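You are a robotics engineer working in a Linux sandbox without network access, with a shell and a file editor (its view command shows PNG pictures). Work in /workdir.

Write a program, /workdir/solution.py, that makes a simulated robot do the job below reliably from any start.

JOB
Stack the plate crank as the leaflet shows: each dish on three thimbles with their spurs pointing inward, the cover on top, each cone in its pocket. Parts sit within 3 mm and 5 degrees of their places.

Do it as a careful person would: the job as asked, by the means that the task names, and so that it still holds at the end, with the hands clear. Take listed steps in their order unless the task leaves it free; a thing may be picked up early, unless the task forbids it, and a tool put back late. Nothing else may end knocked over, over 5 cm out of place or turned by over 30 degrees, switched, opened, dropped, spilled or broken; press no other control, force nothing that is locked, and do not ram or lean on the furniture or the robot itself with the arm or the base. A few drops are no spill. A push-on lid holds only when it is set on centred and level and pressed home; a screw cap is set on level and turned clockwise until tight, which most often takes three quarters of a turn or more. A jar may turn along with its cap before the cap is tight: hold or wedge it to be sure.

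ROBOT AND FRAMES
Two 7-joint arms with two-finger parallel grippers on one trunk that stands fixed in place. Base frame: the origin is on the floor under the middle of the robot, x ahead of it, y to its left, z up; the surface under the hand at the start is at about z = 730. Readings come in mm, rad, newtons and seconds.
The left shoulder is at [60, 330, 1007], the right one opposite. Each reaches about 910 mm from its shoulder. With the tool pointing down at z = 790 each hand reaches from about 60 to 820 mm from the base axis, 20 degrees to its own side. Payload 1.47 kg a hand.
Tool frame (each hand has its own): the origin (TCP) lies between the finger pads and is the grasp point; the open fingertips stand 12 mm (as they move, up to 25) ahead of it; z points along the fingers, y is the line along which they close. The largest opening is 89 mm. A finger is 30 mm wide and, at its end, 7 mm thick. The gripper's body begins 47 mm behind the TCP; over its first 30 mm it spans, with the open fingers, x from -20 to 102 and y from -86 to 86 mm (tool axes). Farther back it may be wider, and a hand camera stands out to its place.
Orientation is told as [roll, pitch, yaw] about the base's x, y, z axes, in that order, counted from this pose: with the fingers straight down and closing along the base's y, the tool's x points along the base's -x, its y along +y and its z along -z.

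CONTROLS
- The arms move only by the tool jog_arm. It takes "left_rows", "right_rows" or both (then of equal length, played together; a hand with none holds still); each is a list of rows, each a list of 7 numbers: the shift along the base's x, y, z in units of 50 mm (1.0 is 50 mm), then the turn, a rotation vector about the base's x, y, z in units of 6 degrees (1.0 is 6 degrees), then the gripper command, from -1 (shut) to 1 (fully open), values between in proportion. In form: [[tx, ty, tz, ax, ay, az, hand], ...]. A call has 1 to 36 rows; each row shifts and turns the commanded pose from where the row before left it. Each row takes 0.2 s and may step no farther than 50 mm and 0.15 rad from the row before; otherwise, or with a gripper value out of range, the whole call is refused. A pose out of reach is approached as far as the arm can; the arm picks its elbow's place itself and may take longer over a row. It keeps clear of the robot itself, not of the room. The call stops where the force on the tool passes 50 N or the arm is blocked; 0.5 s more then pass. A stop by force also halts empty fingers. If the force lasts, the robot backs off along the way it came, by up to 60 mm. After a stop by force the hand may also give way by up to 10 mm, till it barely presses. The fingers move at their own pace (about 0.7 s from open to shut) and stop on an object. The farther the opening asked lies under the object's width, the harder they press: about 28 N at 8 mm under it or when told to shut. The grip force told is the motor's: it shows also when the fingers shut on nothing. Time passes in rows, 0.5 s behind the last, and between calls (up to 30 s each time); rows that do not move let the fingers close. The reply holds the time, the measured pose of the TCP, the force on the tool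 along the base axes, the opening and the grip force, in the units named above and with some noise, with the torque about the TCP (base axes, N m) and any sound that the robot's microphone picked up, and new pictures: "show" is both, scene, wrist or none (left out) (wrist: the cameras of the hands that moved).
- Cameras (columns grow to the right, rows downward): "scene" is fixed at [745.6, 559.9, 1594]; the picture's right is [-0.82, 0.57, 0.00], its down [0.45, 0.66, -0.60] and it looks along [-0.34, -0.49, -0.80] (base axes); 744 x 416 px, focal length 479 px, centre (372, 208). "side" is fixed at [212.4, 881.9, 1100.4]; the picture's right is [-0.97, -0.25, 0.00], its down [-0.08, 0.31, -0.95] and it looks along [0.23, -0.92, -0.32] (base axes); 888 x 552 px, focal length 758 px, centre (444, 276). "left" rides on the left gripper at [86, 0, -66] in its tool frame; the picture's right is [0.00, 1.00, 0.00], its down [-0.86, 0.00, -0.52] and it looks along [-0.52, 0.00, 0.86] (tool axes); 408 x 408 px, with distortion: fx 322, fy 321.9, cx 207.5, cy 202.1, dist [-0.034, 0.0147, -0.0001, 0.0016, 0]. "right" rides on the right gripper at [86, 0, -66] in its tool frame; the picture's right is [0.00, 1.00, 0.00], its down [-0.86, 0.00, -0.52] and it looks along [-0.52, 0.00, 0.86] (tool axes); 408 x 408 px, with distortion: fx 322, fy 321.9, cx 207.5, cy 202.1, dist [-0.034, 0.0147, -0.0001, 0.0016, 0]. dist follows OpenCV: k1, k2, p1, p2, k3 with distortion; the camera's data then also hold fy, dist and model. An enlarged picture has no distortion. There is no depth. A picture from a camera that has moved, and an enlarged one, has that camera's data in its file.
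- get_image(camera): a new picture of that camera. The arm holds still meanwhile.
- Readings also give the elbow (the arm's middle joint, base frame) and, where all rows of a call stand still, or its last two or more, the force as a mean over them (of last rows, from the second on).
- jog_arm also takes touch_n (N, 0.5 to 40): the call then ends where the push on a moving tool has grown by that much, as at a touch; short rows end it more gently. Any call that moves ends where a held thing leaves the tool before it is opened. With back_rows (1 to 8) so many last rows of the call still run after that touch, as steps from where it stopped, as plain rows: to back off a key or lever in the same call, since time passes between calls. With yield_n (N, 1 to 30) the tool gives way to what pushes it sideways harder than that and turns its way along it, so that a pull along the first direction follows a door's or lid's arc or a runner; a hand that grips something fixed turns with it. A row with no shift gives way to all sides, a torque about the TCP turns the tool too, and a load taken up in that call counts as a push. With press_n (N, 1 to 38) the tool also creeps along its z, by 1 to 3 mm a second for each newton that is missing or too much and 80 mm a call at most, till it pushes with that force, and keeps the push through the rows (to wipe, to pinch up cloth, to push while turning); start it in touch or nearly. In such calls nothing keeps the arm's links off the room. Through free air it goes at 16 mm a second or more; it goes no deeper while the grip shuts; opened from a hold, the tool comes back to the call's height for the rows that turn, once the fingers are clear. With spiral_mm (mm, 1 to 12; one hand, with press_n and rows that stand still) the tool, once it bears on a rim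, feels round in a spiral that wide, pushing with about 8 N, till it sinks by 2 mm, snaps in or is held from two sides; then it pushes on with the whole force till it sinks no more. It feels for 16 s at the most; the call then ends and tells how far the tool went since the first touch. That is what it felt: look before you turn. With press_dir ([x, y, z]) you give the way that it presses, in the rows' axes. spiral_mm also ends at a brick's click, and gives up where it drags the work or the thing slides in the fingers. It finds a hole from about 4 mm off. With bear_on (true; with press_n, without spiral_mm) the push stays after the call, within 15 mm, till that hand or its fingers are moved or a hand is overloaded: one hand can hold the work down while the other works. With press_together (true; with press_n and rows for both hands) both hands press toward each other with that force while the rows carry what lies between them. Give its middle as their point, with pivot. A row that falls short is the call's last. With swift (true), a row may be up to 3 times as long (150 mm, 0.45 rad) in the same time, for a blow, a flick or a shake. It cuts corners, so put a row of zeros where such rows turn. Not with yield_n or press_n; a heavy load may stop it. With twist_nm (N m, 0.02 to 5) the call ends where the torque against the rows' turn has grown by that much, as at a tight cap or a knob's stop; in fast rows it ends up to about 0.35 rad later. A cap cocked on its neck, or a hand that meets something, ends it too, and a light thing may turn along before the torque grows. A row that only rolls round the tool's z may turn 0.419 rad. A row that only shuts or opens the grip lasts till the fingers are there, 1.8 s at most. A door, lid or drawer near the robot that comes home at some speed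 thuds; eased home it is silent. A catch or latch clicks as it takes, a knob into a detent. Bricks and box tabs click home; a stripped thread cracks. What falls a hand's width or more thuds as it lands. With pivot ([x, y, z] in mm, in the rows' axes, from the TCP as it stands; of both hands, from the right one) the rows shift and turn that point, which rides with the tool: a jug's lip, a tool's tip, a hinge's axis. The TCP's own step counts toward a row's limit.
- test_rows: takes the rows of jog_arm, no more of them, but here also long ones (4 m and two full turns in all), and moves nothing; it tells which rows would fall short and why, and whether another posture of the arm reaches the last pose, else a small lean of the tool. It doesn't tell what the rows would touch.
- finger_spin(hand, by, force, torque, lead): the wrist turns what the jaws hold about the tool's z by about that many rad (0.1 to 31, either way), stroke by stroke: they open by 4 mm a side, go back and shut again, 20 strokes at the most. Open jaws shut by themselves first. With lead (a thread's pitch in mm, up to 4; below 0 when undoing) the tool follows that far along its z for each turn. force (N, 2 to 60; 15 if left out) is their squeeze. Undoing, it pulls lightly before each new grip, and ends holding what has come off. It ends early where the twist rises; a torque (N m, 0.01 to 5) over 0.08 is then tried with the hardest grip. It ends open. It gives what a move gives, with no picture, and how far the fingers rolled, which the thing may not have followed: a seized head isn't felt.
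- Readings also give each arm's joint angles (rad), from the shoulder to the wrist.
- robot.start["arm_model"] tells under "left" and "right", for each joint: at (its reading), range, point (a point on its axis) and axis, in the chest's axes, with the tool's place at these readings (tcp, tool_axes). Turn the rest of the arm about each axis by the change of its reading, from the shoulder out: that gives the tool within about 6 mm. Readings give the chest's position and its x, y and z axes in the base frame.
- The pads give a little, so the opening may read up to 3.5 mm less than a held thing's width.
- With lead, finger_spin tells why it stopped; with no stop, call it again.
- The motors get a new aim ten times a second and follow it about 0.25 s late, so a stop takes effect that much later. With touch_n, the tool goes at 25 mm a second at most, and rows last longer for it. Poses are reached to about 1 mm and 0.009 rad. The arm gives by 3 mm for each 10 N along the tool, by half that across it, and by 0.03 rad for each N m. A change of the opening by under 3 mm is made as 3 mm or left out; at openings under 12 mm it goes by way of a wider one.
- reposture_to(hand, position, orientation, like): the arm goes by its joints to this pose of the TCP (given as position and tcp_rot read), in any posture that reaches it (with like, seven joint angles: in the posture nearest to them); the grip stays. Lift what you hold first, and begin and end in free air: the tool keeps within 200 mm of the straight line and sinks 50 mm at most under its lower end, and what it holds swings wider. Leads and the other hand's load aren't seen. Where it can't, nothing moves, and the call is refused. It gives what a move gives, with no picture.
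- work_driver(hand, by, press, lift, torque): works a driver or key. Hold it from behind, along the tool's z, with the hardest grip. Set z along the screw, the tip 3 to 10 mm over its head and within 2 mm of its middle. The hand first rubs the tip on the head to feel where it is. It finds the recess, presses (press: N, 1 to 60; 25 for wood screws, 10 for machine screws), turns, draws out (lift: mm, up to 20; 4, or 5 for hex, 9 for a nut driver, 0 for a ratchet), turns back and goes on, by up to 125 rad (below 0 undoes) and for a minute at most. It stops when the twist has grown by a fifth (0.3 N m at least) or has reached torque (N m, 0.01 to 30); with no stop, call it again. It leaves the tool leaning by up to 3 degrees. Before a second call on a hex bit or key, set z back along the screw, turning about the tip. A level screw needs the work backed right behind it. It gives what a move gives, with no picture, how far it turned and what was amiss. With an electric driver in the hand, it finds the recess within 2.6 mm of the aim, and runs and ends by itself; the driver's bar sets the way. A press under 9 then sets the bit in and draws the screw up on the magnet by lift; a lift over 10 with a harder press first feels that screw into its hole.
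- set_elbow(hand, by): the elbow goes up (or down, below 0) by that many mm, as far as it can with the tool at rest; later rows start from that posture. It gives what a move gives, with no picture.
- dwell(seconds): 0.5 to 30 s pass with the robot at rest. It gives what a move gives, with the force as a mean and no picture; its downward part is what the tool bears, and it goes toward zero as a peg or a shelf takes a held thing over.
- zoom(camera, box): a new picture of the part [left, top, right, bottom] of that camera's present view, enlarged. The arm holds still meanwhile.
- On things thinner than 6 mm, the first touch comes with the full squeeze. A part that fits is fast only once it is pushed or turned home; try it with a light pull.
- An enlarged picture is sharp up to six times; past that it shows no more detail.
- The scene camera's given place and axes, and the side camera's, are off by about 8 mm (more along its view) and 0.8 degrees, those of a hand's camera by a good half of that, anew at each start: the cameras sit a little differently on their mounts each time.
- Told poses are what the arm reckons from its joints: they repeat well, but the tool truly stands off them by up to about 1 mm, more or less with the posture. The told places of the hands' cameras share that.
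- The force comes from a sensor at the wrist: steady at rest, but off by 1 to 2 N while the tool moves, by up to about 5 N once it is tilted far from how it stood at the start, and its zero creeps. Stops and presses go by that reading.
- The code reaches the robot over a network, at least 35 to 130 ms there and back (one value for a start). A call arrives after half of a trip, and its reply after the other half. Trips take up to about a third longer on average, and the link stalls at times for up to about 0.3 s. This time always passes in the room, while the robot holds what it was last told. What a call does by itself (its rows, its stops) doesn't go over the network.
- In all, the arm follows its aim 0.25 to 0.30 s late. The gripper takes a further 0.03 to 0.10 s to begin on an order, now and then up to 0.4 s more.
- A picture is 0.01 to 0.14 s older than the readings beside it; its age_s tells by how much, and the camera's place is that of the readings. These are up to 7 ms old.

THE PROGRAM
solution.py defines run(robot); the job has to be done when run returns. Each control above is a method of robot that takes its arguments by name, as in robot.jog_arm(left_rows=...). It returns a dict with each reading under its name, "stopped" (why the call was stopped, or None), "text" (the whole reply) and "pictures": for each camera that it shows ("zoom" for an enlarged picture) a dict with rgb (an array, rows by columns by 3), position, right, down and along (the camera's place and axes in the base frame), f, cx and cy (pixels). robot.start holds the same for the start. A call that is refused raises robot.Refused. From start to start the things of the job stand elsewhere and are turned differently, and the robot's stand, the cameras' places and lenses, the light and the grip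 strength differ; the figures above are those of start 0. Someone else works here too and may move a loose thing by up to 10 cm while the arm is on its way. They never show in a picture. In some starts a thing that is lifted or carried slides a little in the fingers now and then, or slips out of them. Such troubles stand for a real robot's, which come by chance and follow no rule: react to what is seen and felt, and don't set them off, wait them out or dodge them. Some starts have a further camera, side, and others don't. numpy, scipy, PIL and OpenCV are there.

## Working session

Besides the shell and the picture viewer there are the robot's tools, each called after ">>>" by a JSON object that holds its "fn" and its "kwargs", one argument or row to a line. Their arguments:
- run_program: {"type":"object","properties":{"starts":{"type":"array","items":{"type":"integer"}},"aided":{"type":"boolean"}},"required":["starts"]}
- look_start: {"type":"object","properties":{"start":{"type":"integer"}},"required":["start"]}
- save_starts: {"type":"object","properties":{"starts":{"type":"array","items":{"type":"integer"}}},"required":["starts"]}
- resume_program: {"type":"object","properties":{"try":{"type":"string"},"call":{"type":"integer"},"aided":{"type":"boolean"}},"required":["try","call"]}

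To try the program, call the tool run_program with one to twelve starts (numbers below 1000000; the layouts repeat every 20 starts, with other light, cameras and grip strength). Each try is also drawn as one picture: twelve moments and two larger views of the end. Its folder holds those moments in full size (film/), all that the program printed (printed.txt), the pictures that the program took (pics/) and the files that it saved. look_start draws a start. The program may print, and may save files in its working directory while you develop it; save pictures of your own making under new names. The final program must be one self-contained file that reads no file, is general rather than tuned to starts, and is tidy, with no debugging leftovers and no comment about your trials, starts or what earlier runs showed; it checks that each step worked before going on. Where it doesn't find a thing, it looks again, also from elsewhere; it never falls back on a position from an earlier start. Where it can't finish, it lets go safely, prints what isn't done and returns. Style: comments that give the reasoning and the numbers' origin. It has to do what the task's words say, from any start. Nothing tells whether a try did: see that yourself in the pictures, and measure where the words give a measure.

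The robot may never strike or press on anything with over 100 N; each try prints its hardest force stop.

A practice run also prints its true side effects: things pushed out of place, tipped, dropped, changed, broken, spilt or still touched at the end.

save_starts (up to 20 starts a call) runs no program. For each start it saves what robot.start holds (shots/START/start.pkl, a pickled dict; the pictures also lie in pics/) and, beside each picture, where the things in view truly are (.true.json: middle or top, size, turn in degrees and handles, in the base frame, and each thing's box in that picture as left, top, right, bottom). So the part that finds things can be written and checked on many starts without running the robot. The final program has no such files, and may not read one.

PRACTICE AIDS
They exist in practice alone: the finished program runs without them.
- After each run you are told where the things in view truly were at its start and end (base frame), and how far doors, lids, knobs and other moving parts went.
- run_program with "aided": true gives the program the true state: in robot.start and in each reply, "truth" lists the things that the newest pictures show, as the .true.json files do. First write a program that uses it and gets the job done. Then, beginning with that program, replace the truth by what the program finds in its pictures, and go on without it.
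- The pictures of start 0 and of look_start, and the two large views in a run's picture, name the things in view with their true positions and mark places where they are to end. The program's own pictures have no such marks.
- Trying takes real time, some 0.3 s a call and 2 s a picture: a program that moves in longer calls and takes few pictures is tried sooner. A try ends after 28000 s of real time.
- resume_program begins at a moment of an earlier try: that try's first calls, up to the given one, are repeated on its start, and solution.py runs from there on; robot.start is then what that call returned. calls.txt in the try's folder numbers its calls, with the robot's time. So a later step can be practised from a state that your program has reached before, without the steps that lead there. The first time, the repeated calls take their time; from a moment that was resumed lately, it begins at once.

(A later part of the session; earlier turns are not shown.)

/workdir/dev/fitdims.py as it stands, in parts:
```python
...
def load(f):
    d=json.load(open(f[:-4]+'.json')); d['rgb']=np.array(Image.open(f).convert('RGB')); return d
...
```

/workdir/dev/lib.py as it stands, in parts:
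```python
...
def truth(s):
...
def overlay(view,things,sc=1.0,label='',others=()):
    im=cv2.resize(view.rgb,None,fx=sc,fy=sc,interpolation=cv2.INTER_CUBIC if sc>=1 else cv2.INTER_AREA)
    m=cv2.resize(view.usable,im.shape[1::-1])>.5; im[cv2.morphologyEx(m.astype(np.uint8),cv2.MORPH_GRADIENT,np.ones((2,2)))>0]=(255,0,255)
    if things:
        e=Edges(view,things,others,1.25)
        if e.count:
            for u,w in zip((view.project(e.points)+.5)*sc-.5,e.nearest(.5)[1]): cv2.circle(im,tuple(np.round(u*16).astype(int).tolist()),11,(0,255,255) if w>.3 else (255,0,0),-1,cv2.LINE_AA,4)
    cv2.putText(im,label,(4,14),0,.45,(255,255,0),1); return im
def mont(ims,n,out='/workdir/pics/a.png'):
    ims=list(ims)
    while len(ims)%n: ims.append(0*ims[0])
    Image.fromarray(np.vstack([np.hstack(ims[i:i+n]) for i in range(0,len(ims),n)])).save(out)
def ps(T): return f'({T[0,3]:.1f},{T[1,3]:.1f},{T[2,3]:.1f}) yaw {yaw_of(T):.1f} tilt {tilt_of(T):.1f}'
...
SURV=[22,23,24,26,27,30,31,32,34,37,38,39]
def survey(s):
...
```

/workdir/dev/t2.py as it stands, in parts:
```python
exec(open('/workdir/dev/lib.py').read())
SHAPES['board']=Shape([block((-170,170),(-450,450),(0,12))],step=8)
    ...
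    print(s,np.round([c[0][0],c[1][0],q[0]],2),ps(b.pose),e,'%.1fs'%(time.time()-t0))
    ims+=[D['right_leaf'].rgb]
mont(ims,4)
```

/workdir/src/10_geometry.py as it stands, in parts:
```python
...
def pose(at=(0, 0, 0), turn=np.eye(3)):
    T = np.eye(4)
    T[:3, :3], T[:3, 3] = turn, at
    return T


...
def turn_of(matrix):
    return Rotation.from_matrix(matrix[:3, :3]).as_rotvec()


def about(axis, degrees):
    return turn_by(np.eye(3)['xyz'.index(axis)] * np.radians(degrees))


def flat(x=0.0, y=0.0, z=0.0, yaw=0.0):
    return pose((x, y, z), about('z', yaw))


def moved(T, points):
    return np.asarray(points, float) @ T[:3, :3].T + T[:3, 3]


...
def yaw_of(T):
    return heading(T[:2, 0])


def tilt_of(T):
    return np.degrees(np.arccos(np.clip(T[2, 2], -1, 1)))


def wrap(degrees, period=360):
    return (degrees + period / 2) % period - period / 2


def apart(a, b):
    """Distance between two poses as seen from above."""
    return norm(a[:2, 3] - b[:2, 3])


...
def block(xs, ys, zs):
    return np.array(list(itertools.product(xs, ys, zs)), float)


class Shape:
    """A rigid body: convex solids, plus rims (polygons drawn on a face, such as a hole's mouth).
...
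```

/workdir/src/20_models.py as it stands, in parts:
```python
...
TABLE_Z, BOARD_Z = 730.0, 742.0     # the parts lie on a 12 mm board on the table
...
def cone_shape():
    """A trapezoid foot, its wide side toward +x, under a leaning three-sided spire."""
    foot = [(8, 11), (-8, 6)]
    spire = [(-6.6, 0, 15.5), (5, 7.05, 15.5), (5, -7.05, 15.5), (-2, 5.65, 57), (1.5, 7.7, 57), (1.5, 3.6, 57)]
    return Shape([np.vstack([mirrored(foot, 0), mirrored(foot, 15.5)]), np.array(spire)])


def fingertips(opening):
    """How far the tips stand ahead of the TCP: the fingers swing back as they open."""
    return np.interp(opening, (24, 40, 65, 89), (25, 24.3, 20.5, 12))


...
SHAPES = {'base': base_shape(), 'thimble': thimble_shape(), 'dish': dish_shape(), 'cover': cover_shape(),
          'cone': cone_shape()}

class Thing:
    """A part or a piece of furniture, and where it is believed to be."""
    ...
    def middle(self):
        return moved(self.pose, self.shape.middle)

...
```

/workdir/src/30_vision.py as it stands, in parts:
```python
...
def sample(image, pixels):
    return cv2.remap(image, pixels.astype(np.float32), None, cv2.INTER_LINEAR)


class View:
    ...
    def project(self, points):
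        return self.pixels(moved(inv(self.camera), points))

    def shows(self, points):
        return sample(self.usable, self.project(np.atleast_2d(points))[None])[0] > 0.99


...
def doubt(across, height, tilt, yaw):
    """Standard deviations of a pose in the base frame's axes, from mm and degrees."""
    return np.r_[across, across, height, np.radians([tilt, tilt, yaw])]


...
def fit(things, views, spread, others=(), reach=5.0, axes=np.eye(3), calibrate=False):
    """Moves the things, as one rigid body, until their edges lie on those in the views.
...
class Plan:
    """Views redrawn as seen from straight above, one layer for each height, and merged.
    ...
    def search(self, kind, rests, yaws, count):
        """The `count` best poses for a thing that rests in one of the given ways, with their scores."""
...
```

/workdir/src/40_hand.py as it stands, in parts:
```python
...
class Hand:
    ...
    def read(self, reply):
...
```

View /workdir/pics/a.png

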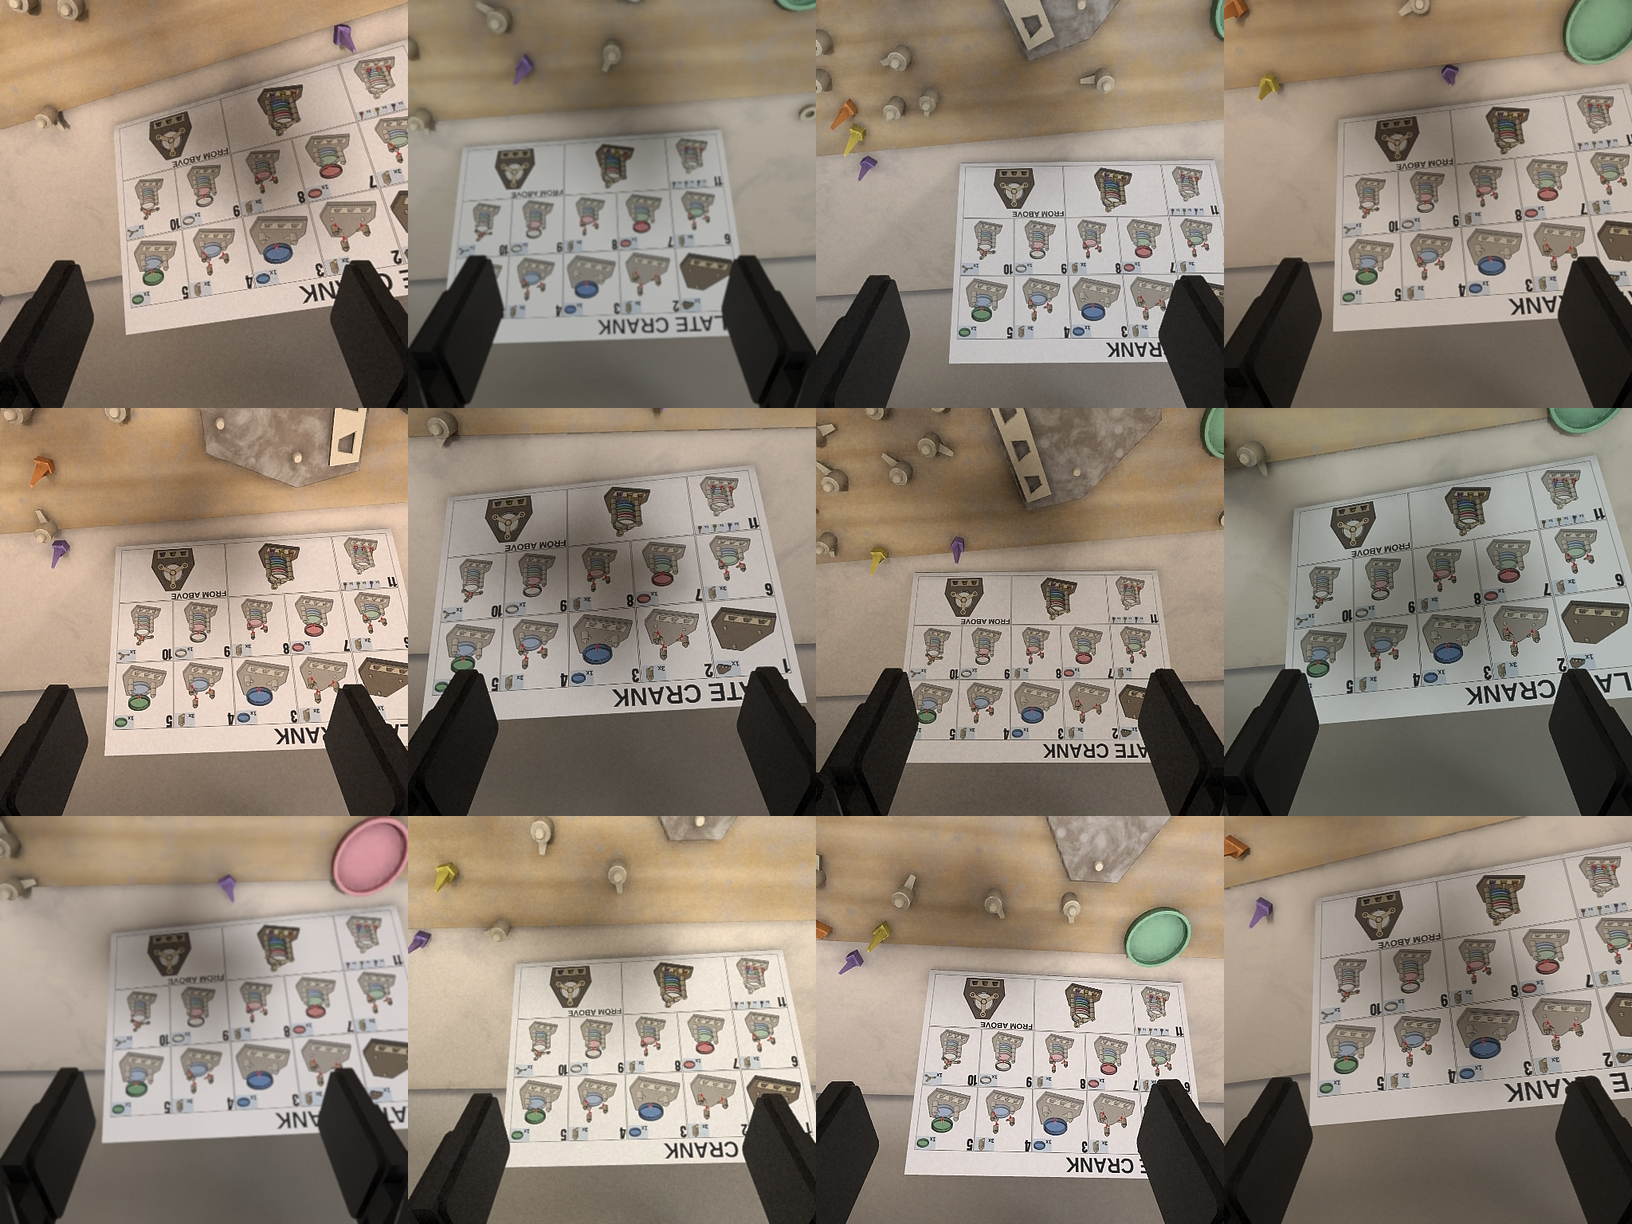

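```bash
cd /workdir; cat > dev/t3.py <<'E'
exec(open('/workdir/dev/lib.py').read())
def leaf(w,L,a):
    T=pose((0,0,3),about('y',-a)); return Shape([moved(T,block((0,L),(-w/2,w/2),(-1,0)))],step=8),T
SHAPES['leaflet'],T=leaf(420,319,51)
ims=[]
for s in (31,37,38,23):
    D=survey(s); V=[D['right_leaf'],D['left_leaf']]; t0=time.time()
    c=Plan(V,(500,1050),(-450,350),4).search('leaflet',[flat(z=730)],np.arange(-9,9.1,1.5),2)
    b=Thing('leaflet',c[0][1]); q=fit([b],V,doubt(20,3,2,2),reach=30)
    print(s,np.round([c[0][0],c[1][0],q[0]],2),ps(c[0][1]),ps(b.pose),np.degrees(turn_of(b.pose)).round(1),'%.1fs'%(time.time()-t0))
    for v in V[:1+(s==31)*1+(s==37)]:
        U,Y=np.meshgrid(np.arange(340,-20,-1/1.3),np.arange(240,-240,-1/1.3),indexing='ij'); im=sample(v.rgb,v.project(moved(b.pose@T,np.stack([U,Y,0*U],-1))))
        for u in range(0,340,20): im[int((340-u)*1.3),:14]=(255,0,0); cv2.putText(im,str(u),(14,int((340-u)*1.3)+4),0,.35,(255,0,0))
        for y in range(-220,240,20): im[-10:,int((240-y)*1.3)]=(255,0,0); cv2.putText(im,str(y),(int((240-y)*1.3)-12,455-10*(y//20%2)),0,.33,(255,0,0))
        ims.append(im)
mont(ims,3)
E
python3 dev/t3.py
```

```text
31 [0.77 0.25 0.76] (768.0,-158.0,730.0) yaw -3.0 tilt 0.0 (775.2,-152.9,732.1) yaw -3.4 tilt 3.9 [ 0.2  3.9 -3.4] 0.1s
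37 [0.78 0.32 0.69] (720.0,-82.0,730.0) yaw 3.0 tilt 0.0 (729.1,-80.4,728.0) yaw 2.7 tilt 3.3 [0.  3.3 2.7] 0.1s
38 [0.81 0.25 0.63] (764.0,-6.0,730.0) yaw -1.5 tilt 0.0 (771.3,-12.1,730.3) yaw -1.0 tilt 3.3 [ 0.3  3.3 -1. ] 0.1s
23 [0.68 0.32 0.69] (716.0,-230.0,730.0) yaw 0.0 tilt 0.0 (731.3,-222.6,720.9) yaw -1.6 tilt 0.8 [-0.   0.8 -1.6] 0.1s
```

View /workdir/pics/a.png

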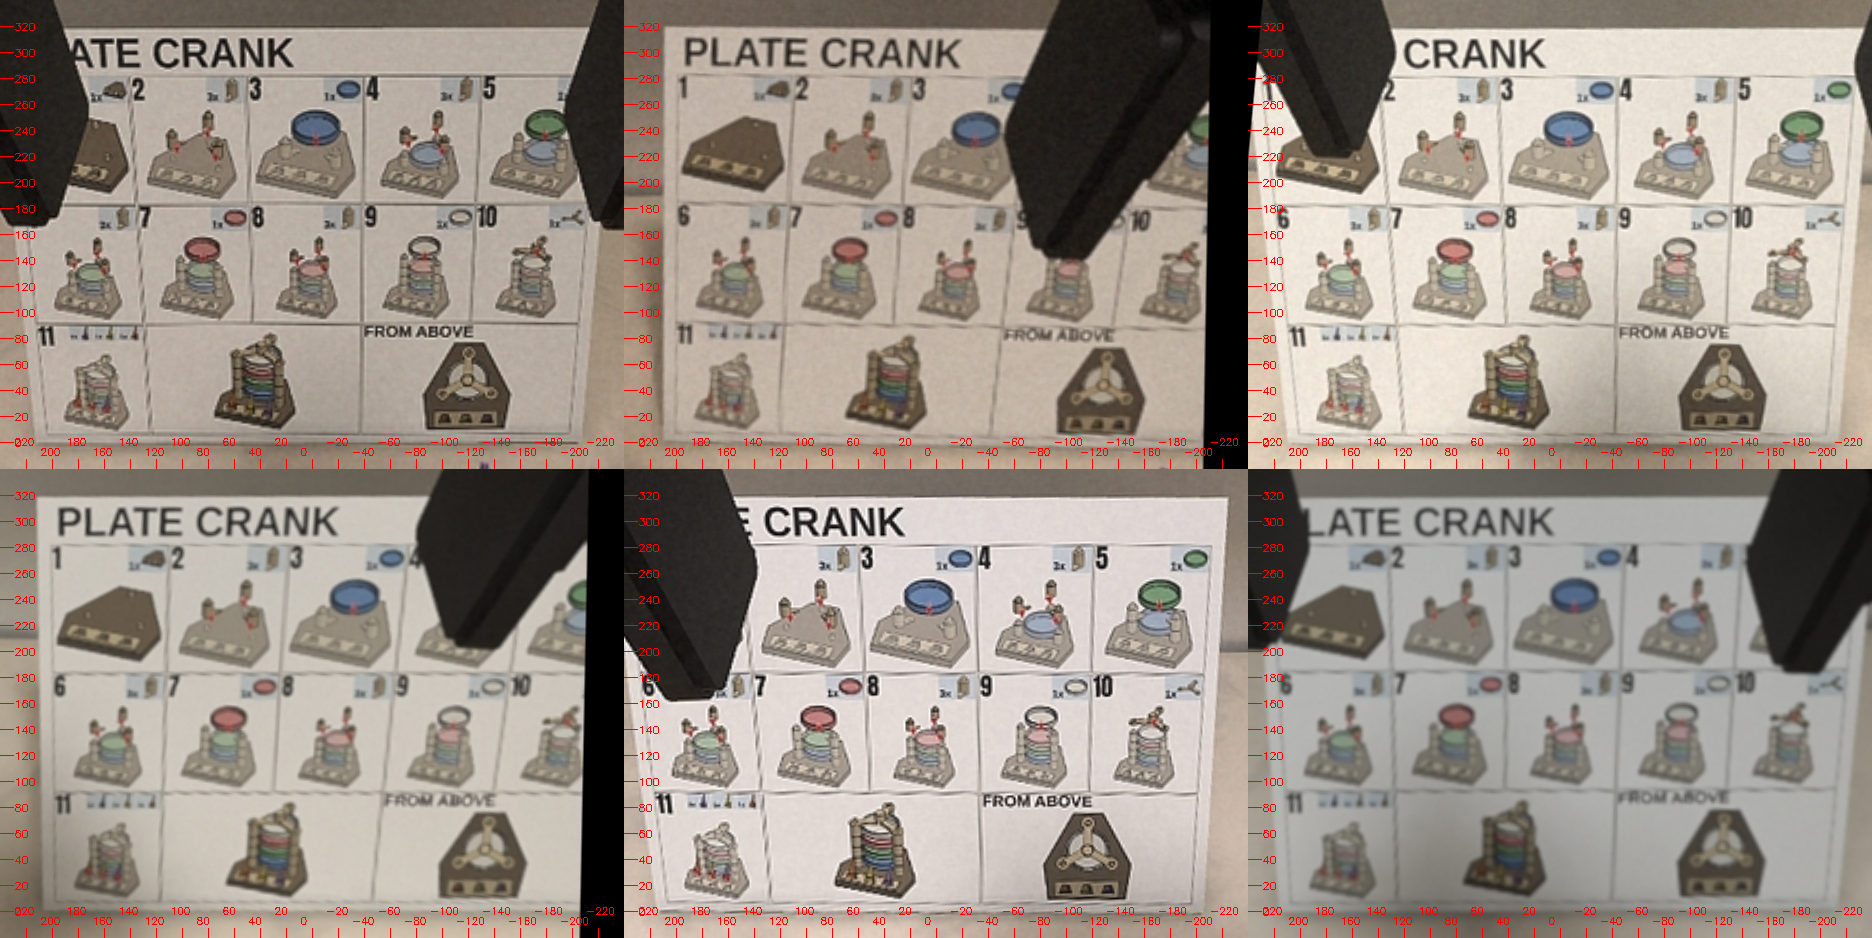

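```bash
cd /workdir; cat > dev/t4.py <<'E'
exec(open('/workdir/dev/lib.py').read())
def leaf(w,L,a,z=3):
    T=pose((0,0,z),about('y',-a)); return Shape([moved(T,block((0,L),(-w/2,w/2),(-1,0)))],step=8),T
DD=[survey(s) for s in (31,37,38,23,30)]
res=[]
for w,L,a in itertools.product((410,420,430),(285,297,310),(55,60,65,70)):
    SHAPES['leaflet'],T=leaf(w,L,a); qs=[]
    for D in DD:
        V=[D['right_leaf'],D['left_leaf']]
        P=D.setdefault('P',Plan(V,(500,1050),(-450,350),4))
        c=P.search('leaflet',[flat(z=730)],np.arange(-6,6.1,3),1)
        b=Thing('leaflet',c[0][1]); q=fit([b],V+D['all'],doubt(20,2,.05,2),reach=20); qs.append(q[0])
    res.append((np.mean(qs),w,L,a,np.round(qs,2),ps(b.pose)))
for r in sorted(res,key=lambda r:-r[0])[:6]: print(r)
E
time python3 dev/t4.py
```

```text
(np.float64(0.705907480322596), 420, 297, 60, array([0.64, 0.73, 0.67, 0.77, 0.72]), '(630.1,-155.4,734.0) yaw 3.6 tilt 0.2')
(np.float64(0.6921355324118796), 410, 297, 60, array([0.6 , 0.73, 0.65, 0.76, 0.71]), '(630.0,-150.3,730.2) yaw 3.7 tilt 0.2')
(np.float64(0.6820860473939876), 420, 310, 60, array([0.67, 0.68, 0.56, 0.75, 0.74]), '(630.2,-155.5,730.3) yaw 3.7 tilt 0.2')
(np.float64(0.6465789280757264), 410, 310, 60, array([0.66, 0.64, 0.55, 0.69, 0.69]), '(629.7,-150.1,730.9) yaw 3.6 tilt 0.1')
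(np.float64(0.6389453615649179), 410, 297, 65, array([0.61, 0.69, 0.63, 0.72, 0.55]), '(629.4,-149.1,736.0) yaw 3.8 tilt 0.0')
(np.float64(0.6238624974986389), 420, 310, 55, array([0.68, 0.67, 0.63, 0.64, 0.5 ]), '(630.2,-156.2,730.3) yaw 3.7 tilt 0.2')
real	0m13.292s
user	0m23.346s
sys	0m1.712s
```

```bash
cd /workdir; python3 - <<'E'
s=open('src/20_models.py').read()
s=s.replace('''def fingertips(''','''def leaflet_shape():
    """An A3 sheet on a stand, leaning back at 60 degrees; the origin is under its lower edge."""
    sheet = moved(pose((0, 0, 6), about('y', -60)), block((0, 297), (-210, 210), [0]))
    return Shape([np.vstack([sheet, sheet * (1, 1, 0)])], step=8)


def fingertips(''')
s=s.replace("""'cone': cone_shape()}""","""'cone': cone_shape(), 'leaflet': leaflet_shape(),
          'board': Shape([block((-170, 170), (-450, 450), (0, BOARD_Z - TABLE_Z))], step=5)}""")
open('src/20_models.py','w').write(s)
E
cat > dev/t5.py <<'E'
exec(open('/workdir/dev/lib.py').read())
out={}
for s in SURV:
    D=survey(s); V=D['all']; t0=time.time(); tr=truth(s)
    c=Plan([D['right_leaf']],(500,1050),(-450,350),4).search('leaflet',[flat(z=730)],np.arange(-9,9.1,1.5),2)
    lf=Thing('leaflet',c[0][1]); ql=fit([lf],V+[D['right_leaf']],doubt(20,.5,.05,2),reach=15)
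    P=Plan(V,(200,800),(-680,520),1.5); P3=Plan(V,(200,800),(-680,520),2.5)
    line=f'{s} leaf {c[0][0]:.2f}/{c[1][0]:.2f} q{ql[0]:.2f} {lf.pose[:2,3].round()} {yaw_of(lf.pose):.1f}'
    R=out[s]=[]
    for kind,PP,yaws,n in (('dish',P3,[0],6),('cover',P3,range(0,120,5),2),('thimble',P,range(0,360,15),18)):
        good=[];bad=[]
        for sc,T in PP.search(kind,[flat(z=742),flat(z=730)] if kind=='thimble' else [flat(z=740)],yaws,n):
            b=Thing(kind,T); q=fit([b],V,doubt(3,3 if kind=='thimble' else 4,1 if kind=='thimble' else 5,10),others=[lf],reach=4 if kind=='thimble' else 6)
            R.append((kind,b.pose,sc,q))
            if kind=='thimble':
                t=min((t for t in tr if t.kind==kind),key=lambda t:apart(t.pose,b.pose))
                if apart(t.pose,b.pose)<5: good.append((sc,q[0],apart(t.pose,b.pose),abs(wrap(yaw_of(t.pose)-yaw_of(b.pose))),abs(b.pose[2,3]-742)))
                else: bad.append((sc,q[0]))
            else: line+=f' | {kind[0]} {sc:.2f} q{q[0]:.2f}'+(f' z{b.pose[2,3]:.0f} t{tilt_of(b.pose):.0f}' if q[0]>.4 else '')
    g=np.array(good); print(line); print('   th',len(g),'min',g[:,:2].min(0).round(2),'max err',g[:,2:].max(0).round(1),'false',np.max(bad,0).round(2),'%.1fs'%(time.time()-t0))
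pickle.dump(out,open('/tmp/det.pkl','wb'))
E
python3 dev/t5.py
```

```text
22 leaf 0.61/0.48 q0.56 [ 666. -198.] 0.1 | d 0.92 q0.74 z743 t2 | d 0.90 q0.68 z740 t1 | d 0.89 q0.80 z742 t0 | d 0.88 q0.75 z741 t0 | d 0.36 q0.13 | d 0.34 q0.10 | c 0.65 q0.49 z742 t0 | c 0.29 q0.10
   th 12 min [0.36 0.22] max err [ 1.9 79.6 11.8] false [0.49 0.24] 5.7s
23 leaf 0.64/0.51 q0.64 [ 726. -219.] -1.5 | d 0.92 q0.79 z742 t2 | d 0.90 q0.70 z741 t1 | d 0.89 q0.72 z741 t1 | d 0.87 q0.69 z740 t1 | d 0.38 q0.09 | d 0.37 q0.26 | c 0.44 q0.34 | c 0.26 q0.11
   th 12 min [0.43 0.3 ] max err [1.5 2.6 1.8] false [0.5  0.28] 5.2s
24 leaf 0.59/0.45 q0.56 [782. -75.] -5.0 | d 0.92 q0.64 z741 t1 | d 0.89 q0.73 z740 t1 | d 0.88 q0.72 z740 t1 | d 0.86 q0.57 z741 t2 | d 0.35 q0.14 | d 0.34 q0.11 | c 0.59 q0.49 z741 t1 | c 0.28 q0.11
   th 12 min [0.4  0.35] max err [2.1 1.6 2. ] false [0.43 0.19] 5.3s
26 leaf 0.63/0.38 q0.71 [ 681. -107.] 1.6 | d 0.93 q0.78 z742 t0 | d 0.90 q0.81 z741 t2 | d 0.88 q0.61 z741 t0 | d 0.87 q0.78 z740 t1 | d 0.35 q0.35 | d 0.35 q0.16 | c 0.67 q0.49 z741 t1 | c 0.26 q0.11
   th 11 min [0.43 0.37] max err [ 2.5  1.2 11.2] false [0.39 0.27] 5.6s
27 leaf 0.63/0.41 q0.64 [712. -92.] -0.5 | d 0.92 q0.77 z742 t1 | d 0.90 q0.78 z740 t0 | d 0.88 q0.75 z741 t0 | d 0.85 q0.77 z740 t0 | d 0.39 q0.13 | d 0.36 q0.13 | c 0.63 q0.55 z742 t1 | c 0.25 q0.10
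   th 12 min [0.45 0.36] max err [1.9 1.3 1.3] false [0.47 0.25] 5.3s
30 leaf 0.61/0.41 q0.74 [ 630. -156.] 3.8 | d 0.92 q0.70 z742 t1 | d 0.86 q0.71 z740 t2 | d 0.86 q0.75 z741 t2 | d 0.81 q0.66 z742 t2 | d 0.40 q0.14 | d 0.37 q0.13 | c 0.46 q0.43 z737 t10 | c 0.28 q0.13
   th 12 min [0.38 0.27] max err [ 1.6 99.7  1.4] false [0.43 0.22] 5.2s
31 leaf 0.65/0.46 q0.62 [ 777. -150.] -3.3 | d 0.92 q0.61 z742 t1 | d 0.88 q0.67 z740 t1 | d 0.86 q0.64 z735 t8 | d 0.84 q0.52 z741 t3 | d 0.35 q0.12 | d 0.34 q0.11 | c 0.66 q0.48 z742 t1 | c 0.26 q0.15
   th 12 min [0.39 0.29] max err [2.8 3.  1. ] false [0.45 0.21] 5.3s
32 leaf 0.62/0.37 q0.67 [ 631. -181.] 1.8 | d 0.92 q0.78 z741 t2 | d 0.90 q0.74 z742 t0 | d 0.89 q0.81 z742 t0 | d 0.88 q0.74 z741 t1 | d 0.37 q0.18 | d 0.35 q0.09 | c 0.54 q0.46 z736 t9 | c 0.25 q0.11
   th 12 min [0.38 0.28] max err [ 4.1  1.7 11.4] false [0.44 0.21] 5.1s
34 leaf 0.61/0.37 q0.67 [677. -64.] 4.8 | d 0.92 q0.78 z742 t1 | d 0.89 q0.73 z741 t0 | d 0.89 q0.74 z741 t1 | d 0.84 q0.73 z742 t2 | d 0.40 q0.19 | d 0.39 q0.12 | c 0.51 q0.44 z737 t8 | c 0.27 q0.14
   th 12 min [0.43 0.35] max err [1.2 1.6 2.3] false [0.45 0.23] 5.2s
37 leaf 0.66/0.53 q0.64 [729. -83.] 2.6 | d 0.92 q0.74 z741 t2 | d 0.90 q0.70 z741 t0 | d 0.89 q0.77 z741 t1 | d 0.85 q0.73 z741 t2 | d 0.40 q0.17 | d 0.38 q0.14 | c 0.48 q0.48 z736 t9 | c 0.29 q0.15
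   th 12 min [0.39 0.32] max err [1.4 1.5 1.5] false [0.47 0.22] 5.0s
38 leaf 0.69/0.43 q0.56 [772.  -7.] -1.5 | d 0.93 q0.75 z741 t1 | d 0.89 q0.62 z737 t3 | d 0.87 q0.75 z741 t1 | d 0.86 q0.67 z742 t1 | d 0.42 q0.23 | d 0.38 q0.15 | c 0.59 q0.58 z743 t0 | c 0.26 q0.16
   th 12 min [0.38 0.19] max err [  4.6 101.2   3.5] false [0.63 0.42] 5.0s
39 leaf 0.62/0.47 q0.67 [ 622. -159.] -1.8 | d 0.93 q0.76 z742 t1 | d 0.90 q0.69 z742 t0 | d 0.87 q0.70 z742 t1 | d 0.86 q0.73 z742 t1 | d 0.45 q0.12 | d 0.40 q0.14 | c 0.64 q0.50 z742 t0 | c 0.31 q0.13
   th 12 min [0.44 0.31] max err [ 2.8  2.6 10.4] false [0.43 0.2 ] 4.8s
```

```bash
cd /workdir; cat > dev/t6.py <<'E'
exec(open('/workdir/dev/lib.py').read())
out=pickle.load(open('/tmp/det.pkl','rb')); ims=[]
def crop(v,b,lab,R=32,n=200):
    u=v.project(b.middle[None])[0]; im=overlay(v,[b],n/2/R); c=((u+.5)*n/2/R).astype(int); im=cv2.copyMakeBorder(im,n,n,n,n,0)[c[1]+n//2:c[1]+n//2+n,c[0]+n//2:c[0]+n//2+n].copy()
    cv2.putText(im,lab,(2,12),0,.4,(255,255,0),1); return im
for s in SURV:
    D=survey(s); tr=[t for t in truth(s) if t.kind=='thimble']
    for t in tr:
        c=[r for r in out[s] if r[0]=='thimble' and apart(r[1],t.pose)<9]
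        r=max(c,key=lambda r:r[3][0]) if c else None
        if r is None or r[3][0]<.3 or abs(r[1][2,3]-742)>4 or abs(wrap(yaw_of(r[1])-yaw_of(t.pose)))>8:
            b=Thing('thimble',r[1]) if r else t
            V=sorted([v for v in D['all'] if v.shows(t.middle)[0]],key=lambda v:apart(v.camera,t.pose))
            for v in (V*3)[:3]: ims.append(crop(v,b,f'{s} {t.pose[:2,3].round()} n{len(V)}'+(f' q{r[3][0]:.2f}' if r else ' miss')))
mont(ims[:45],9)
E
python3 dev/t6.py
```

```text
(no output)
```

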